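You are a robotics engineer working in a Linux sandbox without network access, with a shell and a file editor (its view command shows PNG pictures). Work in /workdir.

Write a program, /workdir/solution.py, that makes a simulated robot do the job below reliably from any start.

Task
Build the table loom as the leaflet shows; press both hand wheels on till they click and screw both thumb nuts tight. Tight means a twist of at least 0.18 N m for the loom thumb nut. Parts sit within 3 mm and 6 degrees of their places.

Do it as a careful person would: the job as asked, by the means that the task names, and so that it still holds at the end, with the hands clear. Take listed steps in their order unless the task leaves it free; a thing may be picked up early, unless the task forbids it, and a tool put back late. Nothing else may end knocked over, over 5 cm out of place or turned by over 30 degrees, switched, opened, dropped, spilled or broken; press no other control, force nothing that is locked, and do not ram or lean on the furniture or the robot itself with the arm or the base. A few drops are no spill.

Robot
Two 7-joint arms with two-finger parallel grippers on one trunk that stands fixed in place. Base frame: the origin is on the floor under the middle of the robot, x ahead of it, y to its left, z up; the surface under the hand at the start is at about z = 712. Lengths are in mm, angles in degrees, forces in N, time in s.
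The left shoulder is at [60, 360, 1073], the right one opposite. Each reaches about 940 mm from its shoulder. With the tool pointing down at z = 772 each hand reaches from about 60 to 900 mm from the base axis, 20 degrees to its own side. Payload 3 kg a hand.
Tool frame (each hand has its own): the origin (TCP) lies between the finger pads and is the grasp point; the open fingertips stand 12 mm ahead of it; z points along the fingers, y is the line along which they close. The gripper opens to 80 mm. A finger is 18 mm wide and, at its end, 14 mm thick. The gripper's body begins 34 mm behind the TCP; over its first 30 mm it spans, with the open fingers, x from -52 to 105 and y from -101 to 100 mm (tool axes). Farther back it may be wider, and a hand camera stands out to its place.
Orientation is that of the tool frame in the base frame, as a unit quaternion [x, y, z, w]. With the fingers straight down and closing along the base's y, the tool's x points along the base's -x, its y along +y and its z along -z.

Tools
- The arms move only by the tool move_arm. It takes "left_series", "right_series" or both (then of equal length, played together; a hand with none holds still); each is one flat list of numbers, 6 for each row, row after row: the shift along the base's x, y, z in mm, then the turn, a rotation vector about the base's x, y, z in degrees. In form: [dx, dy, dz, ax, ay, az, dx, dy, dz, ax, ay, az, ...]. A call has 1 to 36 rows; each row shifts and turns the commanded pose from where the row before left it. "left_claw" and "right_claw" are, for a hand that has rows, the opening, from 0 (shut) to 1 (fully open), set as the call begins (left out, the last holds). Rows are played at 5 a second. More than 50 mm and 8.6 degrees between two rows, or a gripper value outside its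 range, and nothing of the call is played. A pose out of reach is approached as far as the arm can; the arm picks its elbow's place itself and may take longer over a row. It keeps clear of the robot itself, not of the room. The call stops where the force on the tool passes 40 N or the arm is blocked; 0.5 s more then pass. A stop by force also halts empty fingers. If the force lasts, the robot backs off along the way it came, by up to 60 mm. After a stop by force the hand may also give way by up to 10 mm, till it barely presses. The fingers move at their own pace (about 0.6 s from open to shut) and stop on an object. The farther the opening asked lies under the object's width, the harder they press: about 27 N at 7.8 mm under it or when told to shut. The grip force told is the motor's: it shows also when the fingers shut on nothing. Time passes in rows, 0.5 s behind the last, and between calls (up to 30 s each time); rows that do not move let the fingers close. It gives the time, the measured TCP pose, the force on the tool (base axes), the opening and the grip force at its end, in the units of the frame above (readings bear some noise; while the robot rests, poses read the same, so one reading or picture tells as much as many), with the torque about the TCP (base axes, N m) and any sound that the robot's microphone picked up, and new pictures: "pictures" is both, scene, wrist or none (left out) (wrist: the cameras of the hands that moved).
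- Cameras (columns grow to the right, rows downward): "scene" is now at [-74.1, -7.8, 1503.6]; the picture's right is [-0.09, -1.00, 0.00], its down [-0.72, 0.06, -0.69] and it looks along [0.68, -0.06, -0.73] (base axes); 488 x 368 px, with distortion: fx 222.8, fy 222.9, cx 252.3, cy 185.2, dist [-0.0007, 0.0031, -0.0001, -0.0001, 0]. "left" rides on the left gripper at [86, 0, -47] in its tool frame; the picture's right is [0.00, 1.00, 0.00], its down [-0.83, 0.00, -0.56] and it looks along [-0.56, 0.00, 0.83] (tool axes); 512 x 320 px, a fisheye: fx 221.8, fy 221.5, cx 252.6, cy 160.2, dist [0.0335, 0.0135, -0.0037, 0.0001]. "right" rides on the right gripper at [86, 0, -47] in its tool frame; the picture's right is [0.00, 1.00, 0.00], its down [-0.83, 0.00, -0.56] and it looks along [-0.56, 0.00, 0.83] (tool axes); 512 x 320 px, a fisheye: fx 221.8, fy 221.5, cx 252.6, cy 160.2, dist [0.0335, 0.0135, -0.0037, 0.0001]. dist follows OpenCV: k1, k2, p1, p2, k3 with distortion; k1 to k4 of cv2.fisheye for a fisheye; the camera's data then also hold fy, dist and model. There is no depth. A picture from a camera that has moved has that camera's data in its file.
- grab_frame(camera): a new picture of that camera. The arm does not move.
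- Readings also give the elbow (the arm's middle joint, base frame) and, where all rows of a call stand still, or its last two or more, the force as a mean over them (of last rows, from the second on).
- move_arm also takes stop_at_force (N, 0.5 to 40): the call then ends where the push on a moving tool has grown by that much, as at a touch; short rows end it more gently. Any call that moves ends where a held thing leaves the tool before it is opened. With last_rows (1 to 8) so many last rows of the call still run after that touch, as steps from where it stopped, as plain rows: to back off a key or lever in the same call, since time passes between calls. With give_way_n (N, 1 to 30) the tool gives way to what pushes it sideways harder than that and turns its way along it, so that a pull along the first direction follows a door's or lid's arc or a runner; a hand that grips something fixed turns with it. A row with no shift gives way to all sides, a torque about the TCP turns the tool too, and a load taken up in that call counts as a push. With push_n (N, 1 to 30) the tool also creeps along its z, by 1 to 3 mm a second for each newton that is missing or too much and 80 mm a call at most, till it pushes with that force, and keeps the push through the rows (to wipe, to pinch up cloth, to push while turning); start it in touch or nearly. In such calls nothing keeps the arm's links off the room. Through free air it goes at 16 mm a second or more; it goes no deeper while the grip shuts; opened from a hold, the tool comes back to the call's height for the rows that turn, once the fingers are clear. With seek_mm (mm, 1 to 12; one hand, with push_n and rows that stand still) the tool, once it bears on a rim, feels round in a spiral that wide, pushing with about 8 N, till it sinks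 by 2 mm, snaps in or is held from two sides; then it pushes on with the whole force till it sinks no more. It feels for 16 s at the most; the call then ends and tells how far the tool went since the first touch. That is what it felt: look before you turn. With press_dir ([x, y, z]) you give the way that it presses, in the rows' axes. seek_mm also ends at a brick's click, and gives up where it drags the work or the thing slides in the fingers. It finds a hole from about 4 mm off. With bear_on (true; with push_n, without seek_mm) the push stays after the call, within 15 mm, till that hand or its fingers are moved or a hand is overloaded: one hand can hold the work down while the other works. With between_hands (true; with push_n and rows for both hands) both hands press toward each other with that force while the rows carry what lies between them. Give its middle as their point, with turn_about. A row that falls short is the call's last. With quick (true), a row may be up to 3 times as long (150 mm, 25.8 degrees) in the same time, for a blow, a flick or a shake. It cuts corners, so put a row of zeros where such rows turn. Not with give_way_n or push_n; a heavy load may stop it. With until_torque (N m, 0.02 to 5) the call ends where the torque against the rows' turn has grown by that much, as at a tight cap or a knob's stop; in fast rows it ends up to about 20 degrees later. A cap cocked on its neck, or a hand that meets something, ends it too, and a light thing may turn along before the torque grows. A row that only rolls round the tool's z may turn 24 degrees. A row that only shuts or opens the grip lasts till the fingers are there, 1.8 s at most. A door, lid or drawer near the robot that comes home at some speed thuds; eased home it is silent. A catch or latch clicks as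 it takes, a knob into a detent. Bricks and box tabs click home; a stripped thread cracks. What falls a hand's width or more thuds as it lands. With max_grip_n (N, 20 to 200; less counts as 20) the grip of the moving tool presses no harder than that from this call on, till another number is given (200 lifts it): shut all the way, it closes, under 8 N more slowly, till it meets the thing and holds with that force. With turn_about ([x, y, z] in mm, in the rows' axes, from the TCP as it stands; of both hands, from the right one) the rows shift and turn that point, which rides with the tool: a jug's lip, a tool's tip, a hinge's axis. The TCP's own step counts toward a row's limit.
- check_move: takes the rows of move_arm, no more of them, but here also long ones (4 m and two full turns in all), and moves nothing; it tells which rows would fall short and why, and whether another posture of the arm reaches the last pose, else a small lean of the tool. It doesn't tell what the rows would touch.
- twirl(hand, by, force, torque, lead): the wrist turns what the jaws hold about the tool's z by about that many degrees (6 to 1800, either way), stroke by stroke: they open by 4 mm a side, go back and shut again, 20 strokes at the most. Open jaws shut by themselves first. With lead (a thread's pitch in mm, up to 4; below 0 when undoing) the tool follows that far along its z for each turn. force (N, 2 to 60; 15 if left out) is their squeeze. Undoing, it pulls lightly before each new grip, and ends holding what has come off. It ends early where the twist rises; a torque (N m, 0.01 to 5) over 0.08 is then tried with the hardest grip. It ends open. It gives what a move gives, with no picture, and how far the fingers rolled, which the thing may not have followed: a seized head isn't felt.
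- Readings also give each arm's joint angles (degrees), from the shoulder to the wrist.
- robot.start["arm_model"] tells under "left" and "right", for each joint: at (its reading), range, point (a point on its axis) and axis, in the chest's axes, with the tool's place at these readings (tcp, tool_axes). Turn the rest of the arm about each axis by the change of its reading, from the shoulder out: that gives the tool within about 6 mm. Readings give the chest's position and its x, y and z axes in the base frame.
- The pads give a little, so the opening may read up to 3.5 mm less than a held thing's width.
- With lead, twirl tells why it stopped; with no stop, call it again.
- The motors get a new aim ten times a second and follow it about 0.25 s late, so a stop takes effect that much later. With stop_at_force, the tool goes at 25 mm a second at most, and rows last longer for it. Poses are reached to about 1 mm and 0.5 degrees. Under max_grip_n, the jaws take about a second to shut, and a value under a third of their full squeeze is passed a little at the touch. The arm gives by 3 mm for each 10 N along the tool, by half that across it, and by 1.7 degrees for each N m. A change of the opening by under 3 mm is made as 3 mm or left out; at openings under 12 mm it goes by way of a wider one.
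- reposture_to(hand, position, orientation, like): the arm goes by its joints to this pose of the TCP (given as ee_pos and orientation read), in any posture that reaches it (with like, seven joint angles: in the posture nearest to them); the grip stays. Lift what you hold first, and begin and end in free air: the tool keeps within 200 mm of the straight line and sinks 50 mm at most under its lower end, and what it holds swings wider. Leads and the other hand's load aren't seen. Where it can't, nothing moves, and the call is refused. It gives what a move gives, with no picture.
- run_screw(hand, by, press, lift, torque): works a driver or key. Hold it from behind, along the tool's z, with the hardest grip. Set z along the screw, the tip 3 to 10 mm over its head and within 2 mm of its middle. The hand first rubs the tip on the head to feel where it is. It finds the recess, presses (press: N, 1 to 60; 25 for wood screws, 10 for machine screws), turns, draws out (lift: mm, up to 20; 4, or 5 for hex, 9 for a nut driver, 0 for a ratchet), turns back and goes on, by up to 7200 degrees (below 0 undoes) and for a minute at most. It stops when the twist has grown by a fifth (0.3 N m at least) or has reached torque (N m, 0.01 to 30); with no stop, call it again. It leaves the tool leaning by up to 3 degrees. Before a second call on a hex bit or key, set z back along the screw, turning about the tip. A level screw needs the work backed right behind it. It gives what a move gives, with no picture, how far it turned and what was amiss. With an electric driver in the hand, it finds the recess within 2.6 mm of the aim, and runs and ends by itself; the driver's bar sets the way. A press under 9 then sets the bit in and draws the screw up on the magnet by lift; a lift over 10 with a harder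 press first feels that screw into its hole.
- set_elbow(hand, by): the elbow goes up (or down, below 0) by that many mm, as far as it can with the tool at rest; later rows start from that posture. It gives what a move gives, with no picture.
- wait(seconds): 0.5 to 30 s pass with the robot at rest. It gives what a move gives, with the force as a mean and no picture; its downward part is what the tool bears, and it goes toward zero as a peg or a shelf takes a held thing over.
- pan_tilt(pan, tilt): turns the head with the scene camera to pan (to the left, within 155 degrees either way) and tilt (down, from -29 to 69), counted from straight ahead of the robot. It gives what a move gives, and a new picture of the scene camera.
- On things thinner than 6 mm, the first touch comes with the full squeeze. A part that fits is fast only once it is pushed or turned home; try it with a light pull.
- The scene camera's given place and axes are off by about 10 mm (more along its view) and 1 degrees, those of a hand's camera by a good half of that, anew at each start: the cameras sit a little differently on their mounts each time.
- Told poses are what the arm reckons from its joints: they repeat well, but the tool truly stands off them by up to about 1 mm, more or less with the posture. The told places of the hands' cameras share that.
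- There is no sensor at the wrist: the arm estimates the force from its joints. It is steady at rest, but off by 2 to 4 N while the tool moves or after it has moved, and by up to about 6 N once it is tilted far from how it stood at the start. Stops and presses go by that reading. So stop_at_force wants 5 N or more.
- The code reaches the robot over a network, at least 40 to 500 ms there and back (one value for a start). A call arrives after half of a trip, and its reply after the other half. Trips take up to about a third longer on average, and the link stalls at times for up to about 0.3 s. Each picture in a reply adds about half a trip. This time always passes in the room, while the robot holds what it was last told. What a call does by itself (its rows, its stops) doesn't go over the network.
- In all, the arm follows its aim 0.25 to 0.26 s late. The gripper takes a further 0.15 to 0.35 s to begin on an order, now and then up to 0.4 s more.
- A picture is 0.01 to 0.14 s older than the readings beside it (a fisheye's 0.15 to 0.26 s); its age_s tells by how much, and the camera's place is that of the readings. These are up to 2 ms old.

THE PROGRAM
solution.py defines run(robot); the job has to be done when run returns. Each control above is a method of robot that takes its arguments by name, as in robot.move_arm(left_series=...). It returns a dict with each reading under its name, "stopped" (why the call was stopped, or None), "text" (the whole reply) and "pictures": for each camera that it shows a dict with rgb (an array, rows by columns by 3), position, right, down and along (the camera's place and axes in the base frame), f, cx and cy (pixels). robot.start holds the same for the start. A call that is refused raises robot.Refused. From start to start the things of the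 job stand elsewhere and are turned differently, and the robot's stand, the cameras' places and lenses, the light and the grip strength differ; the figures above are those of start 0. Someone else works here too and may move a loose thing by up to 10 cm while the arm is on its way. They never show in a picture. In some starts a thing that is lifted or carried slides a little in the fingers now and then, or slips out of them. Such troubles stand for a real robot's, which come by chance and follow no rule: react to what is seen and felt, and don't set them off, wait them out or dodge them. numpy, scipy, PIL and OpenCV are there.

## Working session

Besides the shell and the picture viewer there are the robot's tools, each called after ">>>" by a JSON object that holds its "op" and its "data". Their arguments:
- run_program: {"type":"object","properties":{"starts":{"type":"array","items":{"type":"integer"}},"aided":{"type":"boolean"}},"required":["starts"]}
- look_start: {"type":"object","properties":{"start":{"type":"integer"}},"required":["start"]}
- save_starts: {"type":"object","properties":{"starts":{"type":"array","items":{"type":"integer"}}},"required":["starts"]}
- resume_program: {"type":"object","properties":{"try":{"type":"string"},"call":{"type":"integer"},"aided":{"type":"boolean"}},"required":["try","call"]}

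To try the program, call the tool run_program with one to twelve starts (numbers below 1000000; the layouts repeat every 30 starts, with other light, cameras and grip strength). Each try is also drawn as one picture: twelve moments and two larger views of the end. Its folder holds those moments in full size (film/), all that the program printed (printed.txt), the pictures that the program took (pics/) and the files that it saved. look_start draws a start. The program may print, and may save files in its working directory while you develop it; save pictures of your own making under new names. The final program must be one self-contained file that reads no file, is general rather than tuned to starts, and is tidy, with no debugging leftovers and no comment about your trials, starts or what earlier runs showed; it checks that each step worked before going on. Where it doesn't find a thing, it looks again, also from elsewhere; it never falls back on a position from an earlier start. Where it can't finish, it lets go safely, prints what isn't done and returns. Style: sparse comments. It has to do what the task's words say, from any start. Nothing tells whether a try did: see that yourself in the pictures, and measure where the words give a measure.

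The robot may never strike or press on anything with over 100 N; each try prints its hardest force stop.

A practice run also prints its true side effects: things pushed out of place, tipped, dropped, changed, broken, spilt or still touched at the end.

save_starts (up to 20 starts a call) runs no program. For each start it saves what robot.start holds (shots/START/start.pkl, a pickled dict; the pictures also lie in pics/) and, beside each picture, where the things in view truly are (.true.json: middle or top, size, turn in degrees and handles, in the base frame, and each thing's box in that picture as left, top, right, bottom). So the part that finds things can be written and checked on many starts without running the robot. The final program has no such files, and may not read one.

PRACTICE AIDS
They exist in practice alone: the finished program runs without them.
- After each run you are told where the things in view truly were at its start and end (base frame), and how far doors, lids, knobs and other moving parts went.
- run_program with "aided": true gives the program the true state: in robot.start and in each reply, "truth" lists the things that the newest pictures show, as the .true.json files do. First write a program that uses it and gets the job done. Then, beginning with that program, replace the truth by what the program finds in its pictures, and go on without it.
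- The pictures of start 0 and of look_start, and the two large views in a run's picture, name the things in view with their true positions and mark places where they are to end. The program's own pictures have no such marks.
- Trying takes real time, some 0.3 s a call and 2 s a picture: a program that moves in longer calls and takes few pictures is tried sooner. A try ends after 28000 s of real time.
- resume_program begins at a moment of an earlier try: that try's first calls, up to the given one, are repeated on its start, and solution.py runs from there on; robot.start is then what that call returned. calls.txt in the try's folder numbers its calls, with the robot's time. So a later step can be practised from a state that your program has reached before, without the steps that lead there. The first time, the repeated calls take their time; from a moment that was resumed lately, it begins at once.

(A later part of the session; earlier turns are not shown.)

```bash
cd /workdir && cat src/i_build.py
```

```text
# ---------------------------------------------------------------- building

TWIST, PITCH, STROKE, FREE_TURNING = 0.24, 1.0, 180, 1900
RIB_SPACING, BETWEEN_RIBS = 60, 24.0
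# For long parts that go into a closed slot: their lower corner, the slot's depth, the first dip and the tilt for it.
HOOKS = {"side": ((80, 0, -10), 10, 5.5, 3.5), "shuttle": ((37, 0, -8), 5, 2.75, 5.0),
         **dict.fromkeys(HEDDLES, ((52.4, 0, 0), 81.3, 4.5, 4.0))}
PATIENCE = 20


def least_mark(thing):
    """Wooden parts stand out less against the wooden loom."""
    return GLIMPSED if "wood" in COLOURS.get(thing.kind, ("wood",)) else 0.8


class Builder(Observer):
    def descend(self, arm, goal):
        """Lowers the open hand by feel; gives whether the way was free."""
        for pace in (5, 3, 3):
            if not arm.feel(goal, pace) or arm.pose[2, 3] < goal[2, 3] + 2.5:
                return True
            arm.go(shift(0, 0, 2) @ arm.aim)
        return False

    def seize(self, arm, goal, least, most):
        """Goes down and shuts the fingers; comes back unless they meet something of a width in that range."""
        start, opening = arm.aim, arm.width
        if self.descend(arm, goal) and least < arm.grip(0) < most:
            return True
        self.scene.failures.append((arm, goal))
        arm.grip(opening)
        arm.go(start, pace=15)
        return False

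    def grasp(self, thing, move):
        """Looks at the thing from just above it, and takes it."""
        arm, scene = move.arm, self.scene
        tips = apply(thing.pose @ move.reach, box(9, move.opening / 2 + 14, (12,)))[:, 2].min()
        above = shift(0, 0, max(35, apply(thing.pose, thing.shape.corners)[:, 2].max() + 16 - tips))
        self.travel(arm, above @ thing.pose @ move.reach, move.opening)
        view = self.look(arm, thing.middle)
        seen, mark = track([view], thing, scene.screens(thing), (1.5, 1.5, 0.4, 0.7, 0.7, 50 / thing.shape.radius))
        thing.sure = False
        if mark < SEEN or norm(seen.middle - thing.middle) > 4:
            raise Trouble(f"the {thing.kind} is not as last seen")
        thing.pose = seen.pose
        self.glide(arm, above @ thing.pose @ move.reach)
        if not self.seize(arm, thing.pose @ move.reach, move.width - 3, move.opening - 4):
            raise Trouble(f"no grip on the {thing.kind}")
        reach = inv(thing.pose) @ arm.pose
        thing.origin, arm.load, arm.gripped, arm.slid = thing.pose, thing, arm.width, arm.width > move.width + 2.5
        arm.hold = arm.first_hold = reach if arm.slid else squared(reach, move.hold)

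    def lift(self, arm, by):
        stuck = arm.feel(shift(by) @ arm.aim, 5, 25)
        self.check_load(arm)
        if stuck:
            raise Trouble(f"the {arm.load.kind} is stuck")

    def gauge(self, arm, near):
        """Looks how the load sits between the fingers; gives whether it has stayed as it was."""
        view, thing, hold = self.look(arm, near), arm.load, arm.first_hold
        down = arm.pose @ turn(Y, np.degrees(np.arctan2(-arm.pose[2, 0], -arm.pose[2, 2])))
        # It has stayed put, sunk under its weight, or been pushed about; the wilder guess has to fit clearly better.
        held, sway = thing.at(arm.pose @ inv(hold)), 0.2 if thing.kind in HEDDLES else 1.5
        tries = [track([view], thing.at(shift(0, 0, -sunk) @ held.pose), self.scene.screens(), spread, 800, down)
                 for sunk, spread in ((0, (1, .4, .7, .4, sway, .4)), (4, (1, .4, 4, .4, sway, .4)), (0, (4, .4, 4, .4, 9, .4)))]
        trusts = 1, 0.94 * (tries[1][0].middle[2] < held.middle[2]), 0.72
        k = np.argmax([mark * trust for (_, mark), trust in zip(tries, trusts)])
        seen, mark = tries[k]
        if mark > GLIMPSED:
            arm.hold = inv(seen.pose) @ arm.pose
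            arm.first_hold = arm.hold if k else hold
        moved = norm(apply(inv(arm.first_hold), thing.shape.corners) - apply(inv(hold), thing.shape.corners)).max()
        doubtful = k == 2 and thing.kind not in LOOSE or thing.kind in TALL and (moved > 5 or mark < least_mark(thing))
        arm.slid |= abs(arm.width - arm.gripped) > 2.5 or doubtful and thing.handled < 3
        return not arm.slid and moved < 4

    def jiggle(self, arm):
        """Rubs the load round on what it has met, so that it may drop in."""
        turns = np.arange(1, 17) * np.pi / 4
        here = shift(0, 0, -2) @ arm.aim
        arm.play([shift(min(a / 4, 2) * np.array([np.cos(a), np.sin(a), 0])) @ here @ turn(Z, 0.5 * np.sin(1.5 * a))
                  for a in turns] + [here, arm.aim])

    def hook(self, arm, goal, end):
        """Dips one end of the load into its slot, draws it up to the slot's end and levels it."""
        corner, depth, dip, tilt = HOOKS[arm.load.kind]
        corner = shift(np.multiply(corner, (end, 1, 1)))
        over, dipped, drawn, level = (
            goal @ shift(end * along, 0, height) @ corner @ turn(Y, end * deg) @ inv(corner) @ arm.hold
            for along, height, deg in ((-3, depth + 4, tilt), (-3, depth - dip, tilt), (1.1, depth - dip, tilt),
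                                       (1.1, depth - dip, 0)))
        return arm.feel(over) or arm.feel(dipped, 2) or arm.feel(drawn, 1) or arm.feel(level, 1.5)

    def thread(self, arm, goal, end):
        """Lowers a heddle until its top rail is between the sides; gives whether it caught."""
        for along in (-0.7, -2.6, 1.4):
            if arm.feel(goal @ shift(end * along, 0, 18) @ arm.hold):
                break
            if not arm.feel(goal @ shift(end * along, 0, 6) @ arm.hold, 2):
                return False
        return True

    def lower(self, arm, goal, entry, exact):
        """Leads the load to its goal by feel; gives whether it got there."""
        way, short, wheel = -unit(entry), np.inf, abs(entry[2]) < 1
        may_jiggle = exact and arm.load.kind == "key"
        for _ in range(6):
            touched = arm.feel(shift((3 if wheel else 6) * way) @ goal @ arm.hold, 3)
            self.check_load(arm)
            before, short = short, step(arm.pose, goal @ arm.hold)[:3] @ way
            # A wheel that misses its stub first pushes the beam ahead of it, so it has to get beyond its goal.
            if not touched or short < (-1.5 if wheel else 0.5):
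                return True
            if short > before - 0.7 or wheel and short < 6:
                if not (may_jiggle and min(5, 0.2 * norm(entry)) <= short < 12):
                    return not wheel and short < min(5, 0.2 * norm(entry))
                self.jiggle(arm)
                may_jiggle = False
            elif short > 6 and (arm.load.kind in HEDDLES or not self.gauge(arm, goal[:3, 3])):
                break
        return False

    def fits(self, arm, goal):
        """Whether the load is still held well enough for its seat."""
        pose = self.scene.kit @ goal @ arm.hold
        return not arm.slid and clearance(HAND, [pose], self.scene.obstacles(), arm.width)[0] > -1.5

    def put(self, arm, goal, entry, exact=True):
        """Brings the load into a pose in the kit's frame, against the direction of `entry`; gives whether it got there."""
        scene, kind = self.scene, arm.load.kind
        before, near = shift(entry) @ goal, apply(scene.kit, goal[:3, 3])
        self.travel(arm, shift(0, 0, 20) @ scene.kit @ before @ arm.hold)
        self.gauge(arm, near)
        asides = [0 * Y, 0 * Y] + [s * axis for axis in (np.cross(Y, unit(entry)), Y) for s in (-1.8, 1.8)]
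        for aside, end in zip(asides, itertools.cycle((1, -1))):
            for _ in range(3):
                if exact and not self.fits(arm, goal):
                    return False
                self.glide(arm, scene.kit @ before @ arm.hold, pace=10, rest=1)
                steady = self.gauge(arm, near)
                if norm(step(arm.aim, scene.kit @ before @ arm.hold)) < 2 and (steady or not exact):
                    break
            self.glide(arm, scene.kit @ shift(aside) @ before @ arm.hold)
            start, aim = arm.aim, scene.kit @ shift(aside) @ goal
            touched = exact and kind in HOOKS and self.hook(arm, aim, end)
            caught = exact and kind in HEDDLES and (touched or self.thread(arm, aim, end))
            if not caught and self.lower(arm, aim, scene.kit[:3, :3] @ entry, exact):
                return True
            arm.feel(start, 5, 25)
            # A heddle that has caught turns between the fingers, which its end-on view does not show.
            arm.slid |= kind in HEDDLES
            self.askew |= exact
        return False

    def let_go(self, arm, way):
        thing, arm.load = arm.load, None
        thing.pose, thing.handled, thing.sure = arm.pose @ inv(arm.hold), thing.handled + 1, not arm.slid
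        arm.grip(arm.width + RELEASE)
        arm.go(shift(32 * way) @ arm.aim, pace=10, rest=1)

    def set_down(self, arm, goal):
        """Puts the load on the mat or back into its holder, if need be on whatever it meets there."""
        thing = arm.load
        barely_lifted = norm(step(arm.pose, self.scene.kit @ goal @ arm.hold)) < 10
        if barely_lifted or not self.put(arm, goal, (15 if thing.kind in LOOSE else 25) * Z, exact=False):
            arm.slid = True
            self.descend(arm, shift(0, 0, -40) @ arm.aim)
        self.let_go(arm, Z)
        thing.pose = self.scene.kit @ goal

    def hand_over(self, giver, pose, hold, width):
        """Passes the load to the other hand, and gives that hand."""
        thing, taker, back = giver.load, next(arm for arm in self.arms if arm is not giver), shift(0, 0, -40)
        self.travel(giver, pose @ giver.hold)
        self.gauge(giver, pose[:3, 3])
        held = thing.at(giver.pose @ inv(giver.hold))
        self.travel(taker, held.pose @ hold @ back @ back, width + 12, alone=False)
        self.glide(taker, held.pose @ hold @ back, pace=15, rest=1)
        held, mark = track([taker.snap()], held, fingers(giver.pose, giver.width), (1.5, 1.5, 1.5, 1, 1, 1))
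        self.glide(taker, held.pose @ hold @ back)
        taken = mark > GLIMPSED and not taker.feel(held.pose @ hold) and abs(taker.grip(0) - width) < 4
        loser = giver if taken else taker
        loser.grip(loser.width + 12)
        loser.go(loser.aim @ back @ back, pace=15)
        if not taken:
            giver.slid = True
            raise Trouble(f"the other hand missed the {thing.kind}")
        giver.load, taker.load, taker.gripped, taker.slid = None, thing, taker.width, True
        taker.hold = taker.first_hold = hold
        return taker

    def shows_seated(self, seat, views):
        """Whether the views show the seat's part in its place, and where they show it."""
        thing, others = seat.part, self.scene.screens(seat.part)
        frame, play = shift(thing.middle) @ turn(rotvec(self.scene.kit)), np.array([1 + 2 * (thing.kind == "wheel"), 0.7, 0.7])
        (_, mark), (seen, rival) = (track(views, thing, others, k * np.r_[play, np.full(3, 30 / thing.shape.radius)], 800, frame)
                                    for k in (1, 4))
        miss = step(thing.pose, seen.pose)
        close = rival < mark + 0.12 or norm(miss[:3] / play) < 3 and norm(miss[3:]) < 4
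        # From one side alone, a cocked key may look much like a seated one.
        doubt = 0.3 * (thing.kind == "key" and len(views) == 1)
        return mark > least_mark(thing) + doubt and close, seen.pose

    def check_seat(self, seat, views):
        """Makes sure that the seat's part is in its place, from more sides if in doubt."""
        thing = seat.part
        thing.pose = min((self.scene.kit @ seat.pose @ T for T in seat.turns), key=lambda T: norm(step(T, thing.pose)))
        for k in range(3):
            if k == len(views):
                views.append(self.look_at(thing, views, thing.shape.radius + np.array([100, 130, 170])))
            seated, pose = self.shows_seated(seat, views)
            if seated:
                return
        seat.done = False
        if not seat.fast:
            seat.part, thing.pose, thing.sure = None, pose, False
        raise Trouble(f"the {thing.kind} does not sit right")

    def carry(self, thing, seats, aside=False):
        if not thing.sure:
            self.inspect(thing)
        move = self.scene.plan(thing, seats, aside)
        thing.setbacks += 1
        if not move:
            thing.sure = False
            self.slide_heddles(thing)
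            raise Trouble(f"no way to take the {thing.kind}")
        arm, seat = move.arm, move.seat
        self.grasp(thing, move)
        self.lift(arm, 25 * Z)
        thing.setbacks, clicks = 0, self.link.clicks
        if move.handover and not arm.slid:
            arm, thing.origin = self.hand_over(arm, *move.handover), self.scene.kit @ move.goal
        if arm.slid or not seat:
            return self.set_down(arm, self.scene.resting_place(arm) if arm.slid else move.goal)
        if not self.put(arm, move.goal, seat.entry):
            arm.slid = True
            raise Trouble(f"the {thing.kind} does not go in")
        self.let_go(arm, unit(self.scene.kit[:3, :3] @ seat.entry))
        view = self.look(arm, thing.middle)
        seat.part, seat.clicks = thing, clicks
        self.confirm(seat, view)

    def confirm(self, seat, *views):
        self.check_seat(seat, list(views))
        seat.done = seat.kind not in ("wheel", "nut")

    def spare(self, kind):
        seated = [s.part for s in self.scene.seats]
        return [t for t in self.scene.parts if t.kind == kind and t not in seated]

    def free_seats(self, kind):
        return [s for s in self.scene.seats if s.kind == kind and not s.part]

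    def clear_way(self):
        """Sets aside the loose things that the rising loom would shut in."""
        scene = self.scene
        for thing in [t for kind in LOOSE for t in self.spare(kind) if not t.handled and t.setbacks < 4]:
            x, y, _ = apply(inv(scene.kit), thing.middle)
            if x > -150 and abs(y) < 230:
                if not thing.sure:
                    self.inspect(thing)
                seats = self.free_seats(thing.kind)
                if x > 0 and scene.pickups(thing)[0].min() > 5:
                    self.slide_heddles(thing)
                if scene.pickups(thing, seats[0])[0].min() > scene.pickups(thing)[0].min() + 1.5:
                    self.carry(thing, seats, aside=True)

    def slide_heddles(self, thing):
        """Draws the heddles forward into the next holder, if that opens the way to the thing."""
        scene = self.scene
        goals = {t: shift(-58, y, MAT_Z) @ turn(Z, yaw)
                 for kind, y, yaw in (("blue heddle", 225, 0), ("yellow heddle", 167.5, 3)) for t in self.spare(kind)}
        rests = [t.pose for t in goals]
        for t, goal in goals.items():
            t.pose = scene.kit @ goal
        cost, lanes = scene.pickups(thing)[0].min(), [t.boxes for t in goals]
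        for t, pose in zip(goals, rests):
            t.pose = pose
        blockers = [t for kind in LOOSE for t in self.spare(kind) if any(t.boxes.gaps(lane).min() < 6 for lane in lanes)]
        if cost >= scene.pickups(thing)[0].min() - 1 or any(np.isinf(scene.pickups(t)[0].min()) for t in blockers):
            return
        for t in blockers:
            self.carry(t, self.free_seats(t.kind), aside=True)
        for t, goal in goals.items():
            if norm(step(t.pose, scene.kit @ goal)) > 8:
                self.slide(t, goal)

    def slide(self, heddle, goal):
        scene = self.scene
        holds = np.array([tool((42, 0, 83), yaw, lean) for yaw in (0, 180) for lean in SLIGHT])
        cost = sum(scene.strain(pose @ holds, 25.0, scene.obstacles(heddle)) for pose in (heddle.pose, scene.kit @ goal))
        k, j = np.unravel_index(cost.argmin(), cost.shape)
        if np.isfinite(cost[k, j]):
            arm = self.arms[k]
            self.grasp(heddle, Move(cost[k, j], arm, holds[j], holds[j], 9.4, 25.0, goal))
            arm.feel(scene.kit @ goal @ arm.hold)
            self.check_load(arm)
            self.let_go(arm, Z)

    def straighten(self):
        """Sets the sides upright in their slots by shutting the fingers on their studs."""
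        scene, self.askew = self.scene, False
        for seat in [s for s in scene.seats[:2] if s.part and self.free_seats("bar")]:
            poses = np.array([tool((seat.pose[0, 3], 0, 118), yaw, lean) for yaw in (90, -90) for lean in SLIGHT])
            cost = scene.strain(scene.kit @ poses, 70.0, scene.obstacles(seat.part))
            k, j = np.unravel_index(cost.argmin(), cost.shape)
            if np.isfinite(cost[k, j]):
                arm = self.arms[k]
                self.travel(arm, shift(0, 0, 35) @ scene.kit @ poses[j], 70)
                self.look(arm, apply(scene.kit, poses[j, :3, 3]))
                if self.seize(arm, scene.kit @ poses[j], 3, 9):
                    arm.grip(30)
                    arm.go(shift(0, 0, 35) @ arm.aim, pace=15)

    def press(self, seat):
        """Pushes a wheel along its stub till it clicks, while the other hand holds the loom."""
        scene, clicks = self.scene, seat.clicks
        for holder, hold, presser, touch in scene.press_postures(seat.part)[:1]:
            way = scene.kit[:3, 0]
            self.travel(holder, shift(0, 0, 60) @ hold, 60)
            if not self.seize(holder, hold, 9, 15):
                raise Trouble("no hold on the loom")
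            try:
                holder.go(shift(0, 0, -4) @ hold, pace=1)
                self.travel(presser, shift(-22 * way) @ touch, 0, alone=False)
                presser.go(shift(-5 * way) @ touch, pace=6)
                rest = presser.force
                for depth in np.arange(-3.5, 24, 1.5):
                    stopped = presser.go(shift(depth * way) @ touch)
                    beyond = step(touch, presser.pose)[:3] @ way
                    if stopped or self.link.clicks > clicks or (rest - presser.force) @ way > 33 or beyond > 12:
                        break
                presser.go(shift(-22 * way) @ touch, pace=5)
            finally:
                holder.go(hold, pace=1)
                holder.grip(30)
                holder.go(shift(0, 0, 60) @ hold, pace=15)
            attempt(self.travel, presser, presser.home, None, False)
            scene.failures += [(presser, touch)] * (self.link.clicks == clicks)
        if self.link.clicks == clicks:
            self.check_seat(seat, [])
            raise Trouble("the wheel does not click")
        seat.pose[0, 3], seat.done, seat.fast, self.askew = WHEEL_HOME, True, True, not self.free_seats("wheel")

    def screw(self, arm, seat, start):
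        """Turns a nut stroke by stroke, at the end in small steps, until it bears the twist."""
        deg, torques = 0, []
        for _ in range(20):
            arm.go(start @ turn(Z, deg))
            torques.append(arm.torque)
            free = seat.turned < FREE_TURNING
            width = arm.grip(0, max_grip_n=20 if free else 36)
            if not 20 < width < 28:
                return
            seat.fast, seat.turned = True, seat.turned - deg
            for deg in [*range(deg + 12, STROKE, 12)] * (not free) + [STROKE]:
                stopped = arm.go(start @ shift(0, 0, PITCH * deg / 360) @ turn(Z, deg), until_torque=0.5)
                torques.append(arm.torque)
                width, slipped = min(width, arm.width), arm.width > width + 0.55
                hard = stopped or slipped or min(torques[-2:]) - np.median(torques[-12:]) > TWIST
                if hard:
                    break
            # The reading wanders while the arm moves, but its fall at letting go is true.
            # To ride up a rib, the pads have to pass a peak of well over the twist.
            arm.grip(34)
            seat.turned, twist = seat.turned + deg, torques[-1] - arm.torque
            if hard and not free and twist > (TWIST / 2 if slipped else TWIST):
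                seat.done = True
                return print(f"The {seat} bears about {twist:.2f} N m after {seat.turned / 360:.2f} turns.")
            # The next grip comes just past the middle between two ribs: short of it, it would jerk the nut loose.
            deg = (deg + (3 if width < BETWEEN_RIBS + 0.3 * free else 18)) % RIB_SPACING

    def tighten(self, seat):
        scene, nut = self.scene, seat.part
        poses = np.array([tool((*seat.pose[:2, 3], NUT_HOME + 10), yaw) for yaw in range(180, -180, -15)])
        cost = scene.strain(scene.kit @ poses, 38.0, scene.obstacles(nut))
        cost += [np.abs(arm.chain.split(scene.kit @ poses)[2] + 45) / 30 for arm in self.arms]
        cost = np.max([np.roll(cost, -k, 1) for k in range(STROKE // 15 + 1)], 0)
        k, j = np.unravel_index(cost.argmin(), cost.shape)
        arm = self.arms[k]
        self.travel(arm, shift(0, 0, 30) @ scene.kit @ poses[j] @ turn(Z, STROKE / 2), 38)
        seen, mark = track([self.look(arm, nut.middle)], nut, scene.screens(nut), (1.5, 1.5, 1.5, 1, 1, 0))
        if mark > SEEN:
            start = shift((seen.middle - nut.middle) * (1, 1, 0)) @ scene.kit @ poses[j]
            arm.go(shift(0, 0, 20) @ start, pace=10)
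            if self.descend(arm, start):
                self.screw(arm, seat, start)
            arm.grip(38, max_grip_n=200)
            arm.go(shift(0, 0, 35) @ arm.aim, pace=10, rest=1)
        seat.pose[2, 3] = NUT_HOME if seat.done else max(NUT_HOME, NUT_START - PITCH * seat.turned / 360)
        self.check_seat(seat, [self.look(arm, nut.middle)])
        if not seat.done:
            raise Trouble("the nut does not get tight")

    def review(self):
        """Makes sure that no key has been shaken out."""
        for seat in self.scene.seats:
            if seat.kind == "key":
                attempt(self.confirm, seat)

    def advance(self, seat):
        scene = self.scene
        while scene.lost:
            thing = scene.lost.pop()
            self.search(thing.kind, thing)
        if seat.turned > 4 * FREE_TURNING:
            raise Trouble("the nut spins freely")
        if seat.part:
            return {"wheel": self.press, "nut": self.tighten}.get(seat.kind, self.confirm)(seat)
        if seat.kind == "side":
            self.clear_way()
        if self.askew:
            self.straighten()
        if not self.spare(seat.kind):
            self.search(seat.kind)
        thing = min(self.spare(seat.kind), key=lambda t: (t.setbacks // 2, abs(apply(inv(scene.kit), t.middle)[1] - 290)))
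        self.carry(thing, self.free_seats(seat.kind) if seat.kind == "key" else [seat])

    def free_hands(self):
        for arm in self.arms:
            if arm.load:
                self.set_down(arm, self.scene.resting_place(arm))

    def withdraw(self):
        self.free_hands()
        for arm in self.arms:
            self.travel(arm, arm.home, alone=False)

    def undone(self):
        return [seat for seat in self.scene.seats if not seat.done]

    def build(self):
        if not (attempt(self.survey) or attempt(self.survey)):
            return
        fewest, idle = len(self.undone()), 0
        while self.undone() and idle < PATIENCE:
            if attempt(self.free_hands):
                attempt(self.advance, self.undone()[0])
            if not self.undone():
                self.review()
            idle = 0 if len(self.undone()) < fewest else idle + 1
            fewest = min(fewest, len(self.undone()))
        any(attempt(self.withdraw) for _ in range(3))


def run(robot):
    builder = Builder(robot)
    builder.build()
    undone = ", ".join(map(str, builder.undone()))
    print(f"Not done: {undone}." if undone else "The loom is built.")
```

```bash
cd /workdir && cat src/d_view.py src/e_fit.py src/f_find.py
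```

```text
# ---------------------------------------------------------------- pictures

# Each colour: its tints, how far they stray, and its least and most brightness, with the mat as the standard.
MAT_TINTS = np.array([0.37, -0.02, 4.0])
PALETTE = {
    "green": (0.36, -0.05, 0.10, 0.10, 0, 9),
    "wood": (-0.26, -0.37, 0.11, 0.12, 0, 9),
    "dark": (0.0, -0.01, 0.09, 0.08, 0, 4.5),
    "white": (-0.02, -0.04, 0.09, 0.08, 4.5, 9),
    "cream": (-0.06, -0.17, 0.06, 0.06, 4.3, 9),
    "blue": (0.5, 0.5, 0.18, 0.14, 0, 9),
    "yellow": (-0.21, -1.45, 0.10, 0.25, 0, 9),
    "brass": (-0.23, -0.88, 0.11, 0.18, 0, 9),
    "red": (-0.95, -0.16, 0.2, 0.12, 0, 9),
    "purple": (-0.55, 0.5, 0.22, 0.2, 0, 9),
    "maroon": (-0.4, -0.06, 0.15, 0.08, 0, 4.3),
}
COLOURS = {"mat": ("green",), "key": ("dark",), "nut": ("brass", "yellow"), "wheel": ("red",),
           "blue heddle": ("blue",), "yellow heddle": ("brass", "yellow"), "beam": ("cream", "wood"),
           "shuttle": ("wood", "purple", "cream"), "bar": ("wood", "maroon")}


class View:
    """A picture with its camera. `offset` corrects the camera's told place on its mount, `cast` its colours."""

    def __init__(self, picture, offset=np.eye(4), cast=np.zeros(3), fingers=()):
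        self.image, self.cast, self.masks = np.array(picture["rgb"], np.float32), cast, {}
        self.told = shift(picture["position"])
        self.told[:3, :3] = Rotation.from_matrix(np.array([picture[k] for k in ("right", "down", "along")]).T).as_matrix()
        self.pose = self.told @ offset
        self.focal = np.array([picture["f"], picture.get("fy", picture["f"])])
        self.centre = np.array([picture["cx"], picture["cy"]]) - 0.5
        self.fisheye = np.r_[picture["dist"][::-1], 1] if "fisheye" in str(picture.get("model")) else None
        self.fingers = list(fingers)

    @property
    def eye(self):
        return self.pose[:3, 3]

    def project(self, points):
        q = (points - self.eye) @ self.pose[:3, :3]
        r = np.hypot(q[..., 0], q[..., 1]) + 1e-9
        t = np.arctan2(r, q[..., 2])
        d = np.tan(np.minimum(t, 1.4)) if self.fisheye is None else t * np.polyval(self.fisheye, np.minimum(t * t, 2.5))
        return q[..., :2] * (d / r)[..., None] * self.focal + self.centre

    def frames(self, pixels, rim=3):
        inside = ((pixels > rim) & (pixels < np.array(self.image.shape[1::-1]) - 1 - rim)).all(-1)
        return inside if self.fisheye is None else inside & (norm(pixels - self.centre) < 250 - rim)

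    def mask(self, *colours):
        """For each pixel, how likely it is of one of these colours."""
        if colours not in self.masks:
            u, v, w = np.moveaxis(tints(self.image) - self.cast.astype(np.float32), 2, 0)
            odds = {name: (1 + ((u - u0) / du) ** 2 / 6 + ((v - v0) / dv) ** 2 / 6
                           + 8 * (w - np.clip(w, low, high)) ** 2) ** -5 / (du * dv) ** 0.5
                    for name, (u0, v0, du, dv, low, high) in PALETTE.items()}
            self.masks[colours] = sum(odds[name] for name in colours) / sum(odds.values())
        return self.masks[colours]

    def depths(self, things):
        """For each pixel roughly how far away the nearest of the things is."""
        depth = np.full(self.image.shape[:2], FAR, np.float32)
        pieces = [apply(t.pose, p) for t in things for p in t.shape.skins]
        for distance, piece in sorted(((norm(p - self.eye).min(), p) for p in pieces), key=lambda a: -a[0]):
            piece = piece[(piece - self.eye) @ self.pose[:3, 2] > 0]
            if len(piece) > 2:
                outline = cv2.convexHull((8 * self.project(piece)).astype(np.int32))
                cv2.fillConvexPoly(depth, outline, distance, shift=3)
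        return depth

    def sees(self, points, things):
        """The pixels of a lattice of points, and which of the points are in plain sight."""
        pixels = self.project(points)
        front = sample(cv2.erode(self.depths(things + self.fingers), np.ones((5, 5))), pixels, cv2.INTER_NEAREST)
        return pixels, self.frames(pixels) & (norm(points - self.eye) < front)


FAR = 1e4


def sample(image, pixels, how=cv2.INTER_LINEAR):
    return cv2.remap(image, pixels.astype(np.float32), None, how, borderMode=cv2.BORDER_REPLICATE)


def tints(image):
    """Per pixel the logarithms of green over red, of blue over green and of brightness."""
    r, g, b = np.moveaxis(np.log(cv2.GaussianBlur(image, (0, 0), 0.8) + 4), 2, 0)
    return np.dstack([g - r, b - g, (r + g + b) / 3])


def colour_cast(views):
    t = np.vstack([tints(view.image)[::3, ::3].reshape(-1, 3) for view in views])
    green = (t[:, 0] > 0.18) & (t[:, 0] - t[:, 1] > 0.25) & (t[:, 1] > -0.3) & (t[:, 2] > 2.5)
    return np.median(t[green], 0) - MAT_TINTS


def lattice(xs, ys, z):
    return np.stack(np.broadcast_arrays(xs[:, None], ys[None, :], z), -1).astype(float)


def find_mat(views, table_z):
    """The kit's rough frame from the green mat with the brown base on it, and how well that fits (0 to 1)."""
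    cell = 6.0
    floor = lattice(np.arange(-200, 1500, cell), np.arange(-1100, 1100, cell), table_z + MAT_Z - TABLE_Z)
    green, brown = np.zeros((2,) + floor.shape[:2], bool)
    for view in views:
        pixels = view.project(floor)
        u, v, _ = np.moveaxis(sample(tints(view.image), pixels), 2, 0)
        green |= view.frames(pixels) & (u > 0.2) & (u - v > 0.2) & (v > -0.35)
        brown |= view.frames(pixels) & (u < -0.1)
    evidence = np.where(green, 1, -1.0 * brown).astype(np.float32)
    around = np.arange(-480, 481, cell)
    best = []
    for yaw in range(-60, 61, 2):
        x, y, _ = np.moveaxis(apply(turn(Z, -yaw), lattice(around, around, 0)), 2, 0)
        out = np.maximum(np.maximum(MAT_X[0] - x, x - MAT_X[1]), np.abs(y) - MAT_Y[1])
        pattern = np.where((out < 0) & ((np.abs(x) > 75) | (np.abs(y) > 125)), 1, -1.0 * (out < 40)).astype(np.float32)
        score = cv2.matchTemplate(evidence, pattern, cv2.TM_CCORR) / np.abs(pattern).sum()
        i, j = np.array(np.unravel_index(score.argmax(), score.shape)) + len(around) // 2
        best.append((score.max(), yaw, i, j))
    score, yaw, i, j = max(best)
    return shift(floor[i, j] - MAT_Z * Z) @ turn(Z, yaw), score


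EYE = np.array([86.0, 0.0, -47.0])
GAZE = 28.0


def facing(target, yaw, tilt, distance):
    """The tool pose whose camera sees the target clear of the fingers, `tilt` off the vertical."""
    T = tool(target, yaw, tilt - GAZE)
    return T @ shift(-EYE - distance * apply(turn(Y, -GAZE), Z))

# ---------------------------------------------------------------- fitting shapes to pictures

def fingers(pose, width):
    return [Thing("finger", pose @ turn(Z, a) @ shift(0, width / 2, 0), FINGER) for a in (0, 180)]


class Edges:
    """The points on the edges of some things that show in a view."""

    def __init__(self, view, things, others, most=900):
        rows = []
        for k, thing in enumerate(things):
            s = thing.shape
            sight = unit(apply(inv(thing.pose), view.eye) - s.point)
            a, b = (sight * s.n1).sum(1), (sight * s.n2).sum(1)
            i = np.nonzero((a * b < 0) | (s.sharp & (np.minimum(a, b) > 0.12)))[0]
            R = thing.pose[:3, :3].T
            rows.append(np.c_[apply(thing.pose, s.point[i]), s.tangent[i] @ R * s.pitch, (s.n1 + s.n2)[i] @ R,
                              (a * b)[i] < 0, np.full(len(i), k)])
        rows = np.vstack(rows)
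        pixel = view.project(rows[:, :3])
        length = norm(view.project(rows[:, :3] + rows[:, 3:6]) - pixel) * view.frames(pixel)
        spacing = max(2.0, length.sum() / most)
        rows = rows[np.diff(np.cumsum(np.r_[0, length]) // spacing) > 0]
        for group, grow in ((things, -0.15), (others, -0.15), (view.fingers, 1.5)):
            for thing in group:
                rows = rows[~thing.hides(view.eye, rows[:, :3], grow)]
        self.view, self.kinds, self.owner = view, [t.kind for t in things], rows[:, 10].astype(int)
        self.point = rows[:, :3]
        sight = unit(self.point - view.eye)
        out = unit(np.cross(sight, rows[:, 3:6]))
        out *= np.sign((out * rows[:, 6:9]).sum(1))[:, None]
        self.rim = rows[:, 9] > 0
        for k, thing in enumerate(things):
            i = self.rim & (self.owner == k)
            self.rim[i] = ~thing.hides(view.eye, (self.point + out + 2 * thing.shape.radius * sight)[i], 0)
        self.pixel = view.project(self.point)
        slopes = np.stack([view.project(self.point + 0.1 * e) - self.pixel for e in np.eye(3)], 2) * 10
        self.along = unit((slopes @ rows[:, 3:6, None])[..., 0])
        across = self.along[:, ::-1] * (1, -1)
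        self.across = across * np.where((across * (slopes @ out[..., None])[..., 0]).sum(1) < 0, -1, 1)[:, None]
        self.rate = (self.across[:, None] @ slopes)[:, 0]

    def jacobian(self, frame):
        """How far each point goes outward in the picture for a small move in the given frame."""
        rate = self.rate @ frame[:3, :3]
        return np.c_[rate, np.radians(np.cross(apply(inv(frame), self.point), rate))]

    def profiles(self, offsets, exact=False):
        """At each offset outward of each point: how strong an edge is there, and how much the own colour ends."""
        if not len(self.point):
            return np.zeros((2, 0, len(offsets)))
        pace = offsets[1] - offsets[0]
        pixels = self.pixel[:, None] + offsets[:, None] * self.across[:, None]
        colours = sum(sample(self.view.image, pixels + t * self.along[:, None], cv2.INTER_CUBIC) for t in (-1.1, 0, 1.1))
        shades = np.maximum(colours / 3, 0) + 18
        # Logarithms treat light and shade alike, but shift an edge toward its darker side.
        shades = shades ** 1.6 / (1.5 * (shades ** 1.6).mean(1, keepdims=True)) if exact else np.log(shades)
        strength = norm(gaussian_filter1d(shades, 0.7 / pace, axis=1, order=1, mode="nearest")) / pace
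        own = np.zeros(strength.shape)
        for k in np.unique(self.owner):
            mask = self.view.mask(*COLOURS.get(self.kinds[k], ("wood",)))
            own[self.owner == k] = sample(mask, pixels[self.owner == k])
        ends = -gaussian_filter1d(own, 1.8 / pace, axis=1, order=1, mode="nearest") * 2.5 * 1.8 / pace
        return strength, ends * self.rim[:, None]


DICE = np.random.default_rng(0).standard_normal((1500, 6))
DICE[0] = 0
FAINT, SWELL, WEIGHT = 0.09, 0.4, 0.5


def rough_move(edges, frame, spread, tries):
    """The move within the spread that lays the edges best onto the pictures, and its score."""
    J = np.vstack([e.jacobian(frame) for e in edges]) * spread
    reach = int(np.clip(2.5 * np.percentile(norm(J), 90) + 4, 6, 40))
    strength, ends = np.concatenate([e.profiles(np.arange(-reach, reach + 1.0)) for e in edges], 1)
    merit = gaussian_filter1d(strength ** 2 / (strength ** 2 + FAINT ** 2), 0.7, axis=1) * 0.5 + ends
    merit[:, [0, -1]] = 0
    best, rows = np.zeros(6), np.arange(len(J))[:, None]
    for scale, count in ((1.1, tries), (0.45, tries // 3), (0.2, tries // 4), (0.08, tries // 4)):
        moves = best + scale * DICE[:count] * (np.array(spread) > 0)
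        score = merit[rows, np.clip(J @ moves.T + reach + 0.5, 0, 2 * reach).astype(int)].mean(0)
        score -= 0.003 * (moves ** 2).sum(1)
        best = moves[score.argmax()]
    return best * spread, score.max()


class Fit:
    """Moves things as one body, by about `spread` in the axes of `frame`, so that their edges match the views."""

    def __init__(self, views, things, others, frame, spread, tries=400, rounds=(3.0, 2.0, 1.5)):
        spread = np.array(spread, float)
        self.step, self.support, self.count, self.information = np.zeros(6), 0.0, 0, np.zeros((6, 6))
        self.frame, self.score = frame, 0.0
        middles = np.array([t.middle for t in things])
        girth = max(t.shape.radius for t in things) + 2 * spread[:3].max()
        screens = [[t for t in others if t.hides(view.eye, middles, girth).any()] for view in views]
        for reach in (None,) * (tries > 0) + rounds:
            moved = [t.at(self.move @ t.pose) for t in things]
            edges = [Edges(view, moved, screen) for view, screen in zip(views, screens)]
            self.count = sum(len(e.point) for e in edges)
            if self.count < 12:
                self.support = self.score = 0.0
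                return
            if reach is None:
                self.step, self.score = rough_move(edges, frame, spread, tries)
            else:
                self.refine(edges, spread, reach)

    @property
    def move(self):
        return self.frame @ small(self.step) @ inv(self.frame)

    def refine(self, edges, spread, reach):
        offsets = np.arange(-7, 7.1, 0.5)
        J = np.vstack([e.jacobian(self.frame @ shift(self.step[:3])) for e in edges])
        strength, ends = np.concatenate([e.profiles(offsets, True) for e in edges], 1)
        a, b, c = strength[:, :-2], strength[:, 1:-1], strength[:, 2:]
        place = offsets[1:-1] + 0.25 * (c - a) / np.maximum(2 * b - a - c, 1e-9)
        merit = (b > a) * (b >= c) * b ** 2 / (b ** 2 + FAINT ** 2) * np.maximum(0.5 + ends[:, 1:-1], 0.1)
        # A seventh unknown lets all outlines swell a little, so that blur is not taken for nearness.
        J = np.c_[J, np.concatenate([e.rim for e in edges])]
        prior, change = 1 / np.r_[spread ** 2 + 1e-8, SWELL ** 2], np.zeros(7)
        for width in np.linspace(reach / 2, reach / 3, 4):
            miss = np.clip(place - (J @ change)[:, None], -9, 9)
            pull = WEIGHT * merit * np.exp(-0.5 * (miss / width) ** 2)
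            information = (J.T * pull.sum(1)) @ J
            change += np.linalg.solve(information + np.diag(prior),
                                      J.T @ (pull * miss).sum(1) - prior * (np.r_[self.step, 0] + change))
        self.step, self.information = self.step + change[:6], information[:6, :6] / WEIGHT
        self.support = float((merit * np.exp(-0.5 * (miss / 0.8) ** 2)).max(1).mean())


def calibrate(views, things, kit):
    """The camera's offset on its mount and the kit's frame, from views of things that lie in that frame."""
    offset = np.eye(4)
    slack = np.diag(np.square([0.5, 0.5, 0.5, 0.1, 0.1, 0.1]))
    for spread, tries in (((11, 11, 8, 0.6, 0.6, 1.2), 1500), ((3, 3, 3, 0.4, 0.4, 0.4), 400), ((2, 2, 2, 1, 1, 1), 0)):
        seen = []
        for view in views:
            view.pose = view.told @ offset
            fit = Fit([view], [t.at(kit @ t.pose) for t in things], [], shift(view.eye), spread, tries)
            doubt = np.linalg.inv(fit.information + 1e-4 * np.eye(6)) * 4 + slack
            seen.append((view.told, inv(kit) @ inv(fit.move) @ view.pose, np.linalg.cholesky(np.linalg.inv(doubt)).T,
                         fit.support))

        def misses(v):
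            return np.concatenate([weight @ step(told @ offset @ small(v[:6]), kit @ small(v[6:]) @ camera)
                                   for told, camera, weight, _ in seen]
                                  + [rotvec(kit @ small(v[6:]))[:2] / 0.1, v / 15])

        found = least_squares(misses, np.zeros(12), loss="soft_l1").x
        found = least_squares(misses, found, loss="cauchy", f_scale=2).x
        offset, kit = offset @ small(found[:6]), kit @ small(found[6:])
    for view in views:
        view.pose = view.told @ offset
    return offset, kit, np.median([s[3] for s in seen])

# ---------------------------------------------------------------- finding loose things

# How each kind of small thing may lie: its own direction that points up, and the yaws that tell it apart.
HALF, FULL = range(0, 180, 20), range(0, 360, 20)
RESTS = {
    "key": [(Z, HALF), (X, FULL), (Y, FULL), (unit(X + Z), FULL), (-Z, HALF)],
    "nut": [(Z, [0]), (-Z, [0]), (unit(X + 1.7 * Z), range(0, 360, 45)), (X, HALF)],
    "shuttle": [(Z, HALF), (unit(Y + 2.5 * Z), FULL), (Y, FULL), (-Z, HALF)],
    "wheel": [(Z, FULL), (X, [0]), (-X, [0])],
}
# The colours that give each kind away, how high they lie and how wide their patch is.
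SIGNS = {"key": (("dark",), 14, 7), "nut": (("brass", "yellow"), 9, 7), "shuttle": (("purple",), 16, 4),
         "wheel": (("red",), 15, 9)}


def upright(up):
    return turn(X, 180) if up @ Z < -0.999 else swing(up, Z)


def ground(points):
    """The height of the table, the mat or the base under points in the kit's frame."""
    x, y = points[..., 0], np.abs(points[..., 1])
    on_mat = (x > MAT_X[0]) & (x < MAT_X[1]) & (y < MAT_Y[1])
    return np.where((np.abs(x) < 75) & (y < 125), 0, np.where(on_mat, MAT_Z, TABLE_Z))


def votes(views, points, colours, things):
    """For each point of a lattice the share of the views that show one of the colours there."""
    yes, total = 0, 0.3
    for view in views:
        pixels, seen = view.sees(points, things)
        weight = seen * (250 / norm(points - view.eye)) ** 2
        yes, total = yes + weight * sample(view.mask(*colours), pixels), total + weight
    return (yes / total).astype(np.float32)


def spots(kind, views, kit, things):
    """Where things of this kind may lie, the likeliest place first."""
    colours, height, size = SIGNS[kind]
    cell = 2.5
    points = lattice(np.arange(-232, 230, cell), np.arange(-520, 520, cell), 0)
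    points[..., 2] = cv2.blur(ground(points), (7, 7)) + height
    points = apply(kit, points)
    share = votes(views, points, colours, things) ** 2
    blob = cv2.GaussianBlur(share, (0, 0), size / cell) - 0.7 * cv2.GaussianBlur(share, (0, 0), 3 * size / cell)
    peaks = np.argwhere((blob == cv2.dilate(blob, np.ones((15, 15)))) & (blob > 0.04))
    return sorted(((blob[i, j], points[i, j]) for i, j in peaks), key=lambda p: -p[0])


def track(views, thing, others, spread, tries=400, frame=None):
    """The thing as the views show it near its present pose, and a mark for the match (about 0 to 2)."""
    fit = Fit(views, [thing], others, shift(thing.middle) if frame is None else frame, spread, tries)
    thing, mark = thing.at(fit.move @ thing.pose), fit.support + fit.score
    for view in views if thing.kind == "shuttle" else []:
        face = np.sign(thing.pose[:3, 2] @ (view.eye - thing.middle))
        yarn = sample(view.mask("purple"), view.project(apply(thing.pose, 8 * face * Z))[None, None]).item()
        mark += (0.4 * face * yarn - 0.3) / len(views)
    return thing, mark


def settled(thing, kit):
    """The thing laid flat on the ground, if it nearly lies so."""
    ups = [s * up for up, _ in RESTS[thing.kind] if np.abs(up).max() == 1 for s in (1, -1)]
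    up = thing.pose[:3, :3] @ min(ups, key=lambda up: angle(up, thing.pose[2, :3]))
    pose = shift(thing.middle) @ swing(up, Z) @ shift(-thing.middle) @ thing.pose
    corners = apply(inv(kit) @ pose, thing.shape.corners)
    lifts = np.unique(ground(corners)) - corners[:, 2].min()
    lift = lifts[np.abs(lifts).argmin()]
    return thing.at(shift(lift * Z) @ pose) if angle(up, Z) < 12 and abs(lift) < 4 else None


def wrong_face(view, thing):
    """What a pose loses of its mark where a wheel's hole or a nut's hub is seen on the wrong face."""
    eye = unit(apply(inv(thing.pose), view.eye))

    def reds(axis, level, radii):
        rings = apply(thing.pose, np.array([lathe(axis, (level, r)) for r in radii]))
        return np.log(sample(view.image, view.project(rings))[..., 0] + 5)

    if thing.kind == "wheel" and abs(eye[0]) > 0.3:
        hub, rim = np.median(reds(0, 8 * np.sign(eye[0]), (2, 12)), 1)
        return 0.5 * ((hub < rim - 0.27) != (eye[0] > 0))
    if thing.kind == "nut" and eye[2] > 0.4:
        return 0.25 * (np.ptp(reds(2, 6.5, np.arange(5.5, 10)), axis=0).mean() > 0.16)
    return 0


def misfit(thing, views, kit, resting=False):
    """What a pose loses of its mark for reaching into the ground, hovering instead of resting or showing a wrong face."""
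    corners = apply(inv(kit) @ thing.pose, thing.shape.corners)
    depth = (np.min([ground(corners + 3 * way) for way in (X, -X, Y, -Y)], 0) - corners[:, 2]).max()
    return 0.15 * np.clip((abs(depth) if resting else depth) - 1.2, 0, 3) + sum(wrong_face(view, thing) for view in views)


def alike(a, b):
    """Whether two poses of a thing fill much the same space."""
    p, q = (apply(t.pose, t.shape.corners) for t in (a, b))
    reversed_wheel = a.kind == "wheel" and a.pose[:3, 0] @ b.pose[:3, 0] < 0
    return norm(p[:, None] - q).min(1).max() < 0.25 * a.shape.radius and not reversed_wheel


def identify(kind, spot, views, kit, others):
    """Marks and likely poses for a thing of this kind near a spot, the best first."""
    shape, floor = SHAPES[kind], apply(kit, Z * ground(apply(inv(kit), spot)))[2]
    floor, guesses, found = floor if spot[2] < floor + 25 else spot[2] - 7, [], []
    for up, yaws in RESTS[kind]:
        row = []
        for yaw in yaws:
            pose = turn(Z, yaw) @ upright(up) @ shift(-shape.point.mean(0))
            thing = Thing(kind, shift(*spot[:2], floor - apply(pose, shape.corners)[:, 2].min()) @ pose)
            fit = Fit(views, [thing], others, shift(thing.middle), (3, 3, 2, 3, 3, 6), 300, ())
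            row.append((fit.score, thing.at(fit.move @ thing.pose)))
        guesses += sorted(row, key=lambda g: -g[0])[:3]
    for _, thing in sorted(guesses, key=lambda g: -g[0])[:9]:
        thing, mark = track(views, thing, others, (1.5, 1.5, 1.5, 6, 6, 5))
        found.append((mark - 0.15 - misfit(thing, views, kit), thing))
        if thing := settled(thing, kit):
            thing, mark = track(views, thing, others, (1, 1, 0.6, 0.1, 0.1, 3))
            found.append((mark - misfit(thing, views, kit, True), thing))
    return sorted(found, key=lambda f: -f[0])


def footprints(kind, views, kit, things):
    """Rough poses for a large part that lies flat, from the patch of its colour."""
    shape, colours, cell, found = SHAPES[kind], COLOURS.get(kind, ("wood",)), 3.0, []
    points = lattice(np.arange(-232, 230, cell), np.arange(-520, 520, cell), MAT_Z + 15)
    own, green = (votes(views, apply(kit, points), c, things) for c in (colours, ("green",)))
    evidence = own * (ground(points) == MAT_Z if "wood" in colours else 1) - green
    for yaw in range(0, 360, 10):
        pose, patch = turn(Z, yaw) @ upright(Y if kind in TALL else Z) @ shift(-shape.middle), np.zeros((101, 101), np.float32)
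        for piece in shape.pieces:
            cv2.fillConvexPoly(patch, cv2.convexHull((apply(pose, piece)[:, 1::-1] / cell + 50.5).astype(np.int32)), 1)
        score = cv2.filter2D(evidence, -1, 2 * patch - cv2.dilate(patch, np.ones((5, 5))))
        place = points[np.unravel_index(score.argmax(), score.shape)]
        found.append((score.max(), Thing(kind, kit @ shift(place - 4 * Z) @ pose)))
    return [thing for _, thing in sorted(found, key=lambda f: -f[0])[:8]]


def home_in(views, thing, others):
    """The mark and the pose of a large part whose place is only roughly known."""
    for spread in (8, 4, 1.5):
        thing, mark = track(views, thing, others, np.full(6, spread), 1500)
    return mark, thing


def bystanders(views, kit, things):
    """Blocks that stand for the leaflet, which leans back, and for books or the like beside the mat."""
    cell, found = 2.5, []
    floor = lattice(np.arange(-200, 400, cell), np.arange(-680, 680, cell), TABLE_Z + 4)
    off_mat = ground(floor) == TABLE_Z
    for colours, lean in ((("white", "cream", "dark"), 28), (("maroon", "red", "blue"), 0)):
        share = cv2.blur(votes(views, apply(kit, floor), colours, things), (3, 3))
        patch = cv2.morphologyEx(((share > 0.45) & off_mat).astype(np.uint8), cv2.MORPH_CLOSE, np.ones((5, 5)))
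        for outline in cv2.findContours(patch, cv2.RETR_EXTERNAL, cv2.CHAIN_APPROX_NONE)[0]:
            if cv2.contourArea(outline) * cell ** 2 < 5000:
                continue
            rim = floor[outline[:, 0, 1], outline[:, 0, 0]]
            away = heading(rim.mean(0) - np.clip(rim.mean(0), (MAT_X[0], MAT_Y[0], 0), (MAT_X[1], MAT_Y[1], 0)))
            lines = []
            for yaw in np.arange(away - 35, away + 35, 0.5):
                x = apply(turn(Z, -yaw), rim)[:, 0]
                lines += [((np.abs(x - d) < 2.5).sum(), yaw, d) for d in x.min() + np.arange(0, 50, 1.0)]
            _, yaw, distance = max(lines)
            frame = turn(Z, yaw) @ shift(distance + cell, 0, TABLE_Z)
            x, y, _ = apply(inv(frame), rim).T
            ends = y[np.abs(x) < 12].min() - 3, y[np.abs(x) < 12].max() + 3
            frame = kit @ frame @ turn(Y, lean)
            wall = lattice(np.arange(56, 300, 2.0), np.linspace(*ends, 20)[4:-4], 130)[..., ::-1]
            height = 330
            for view in [] if lean else views:
                pixels, seen = view.sees(apply(frame, wall), things)
                clear = (seen & (sample(view.mask(*colours), pixels) < 0.3)).mean(1) > 0.8
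                height = wall[clear, 0, 2].min(initial=height)
            found.append(Thing("bystander", frame, Shape([box((0 if lean else -10, 200), ends, (0, height))], 50)))
    return found
```

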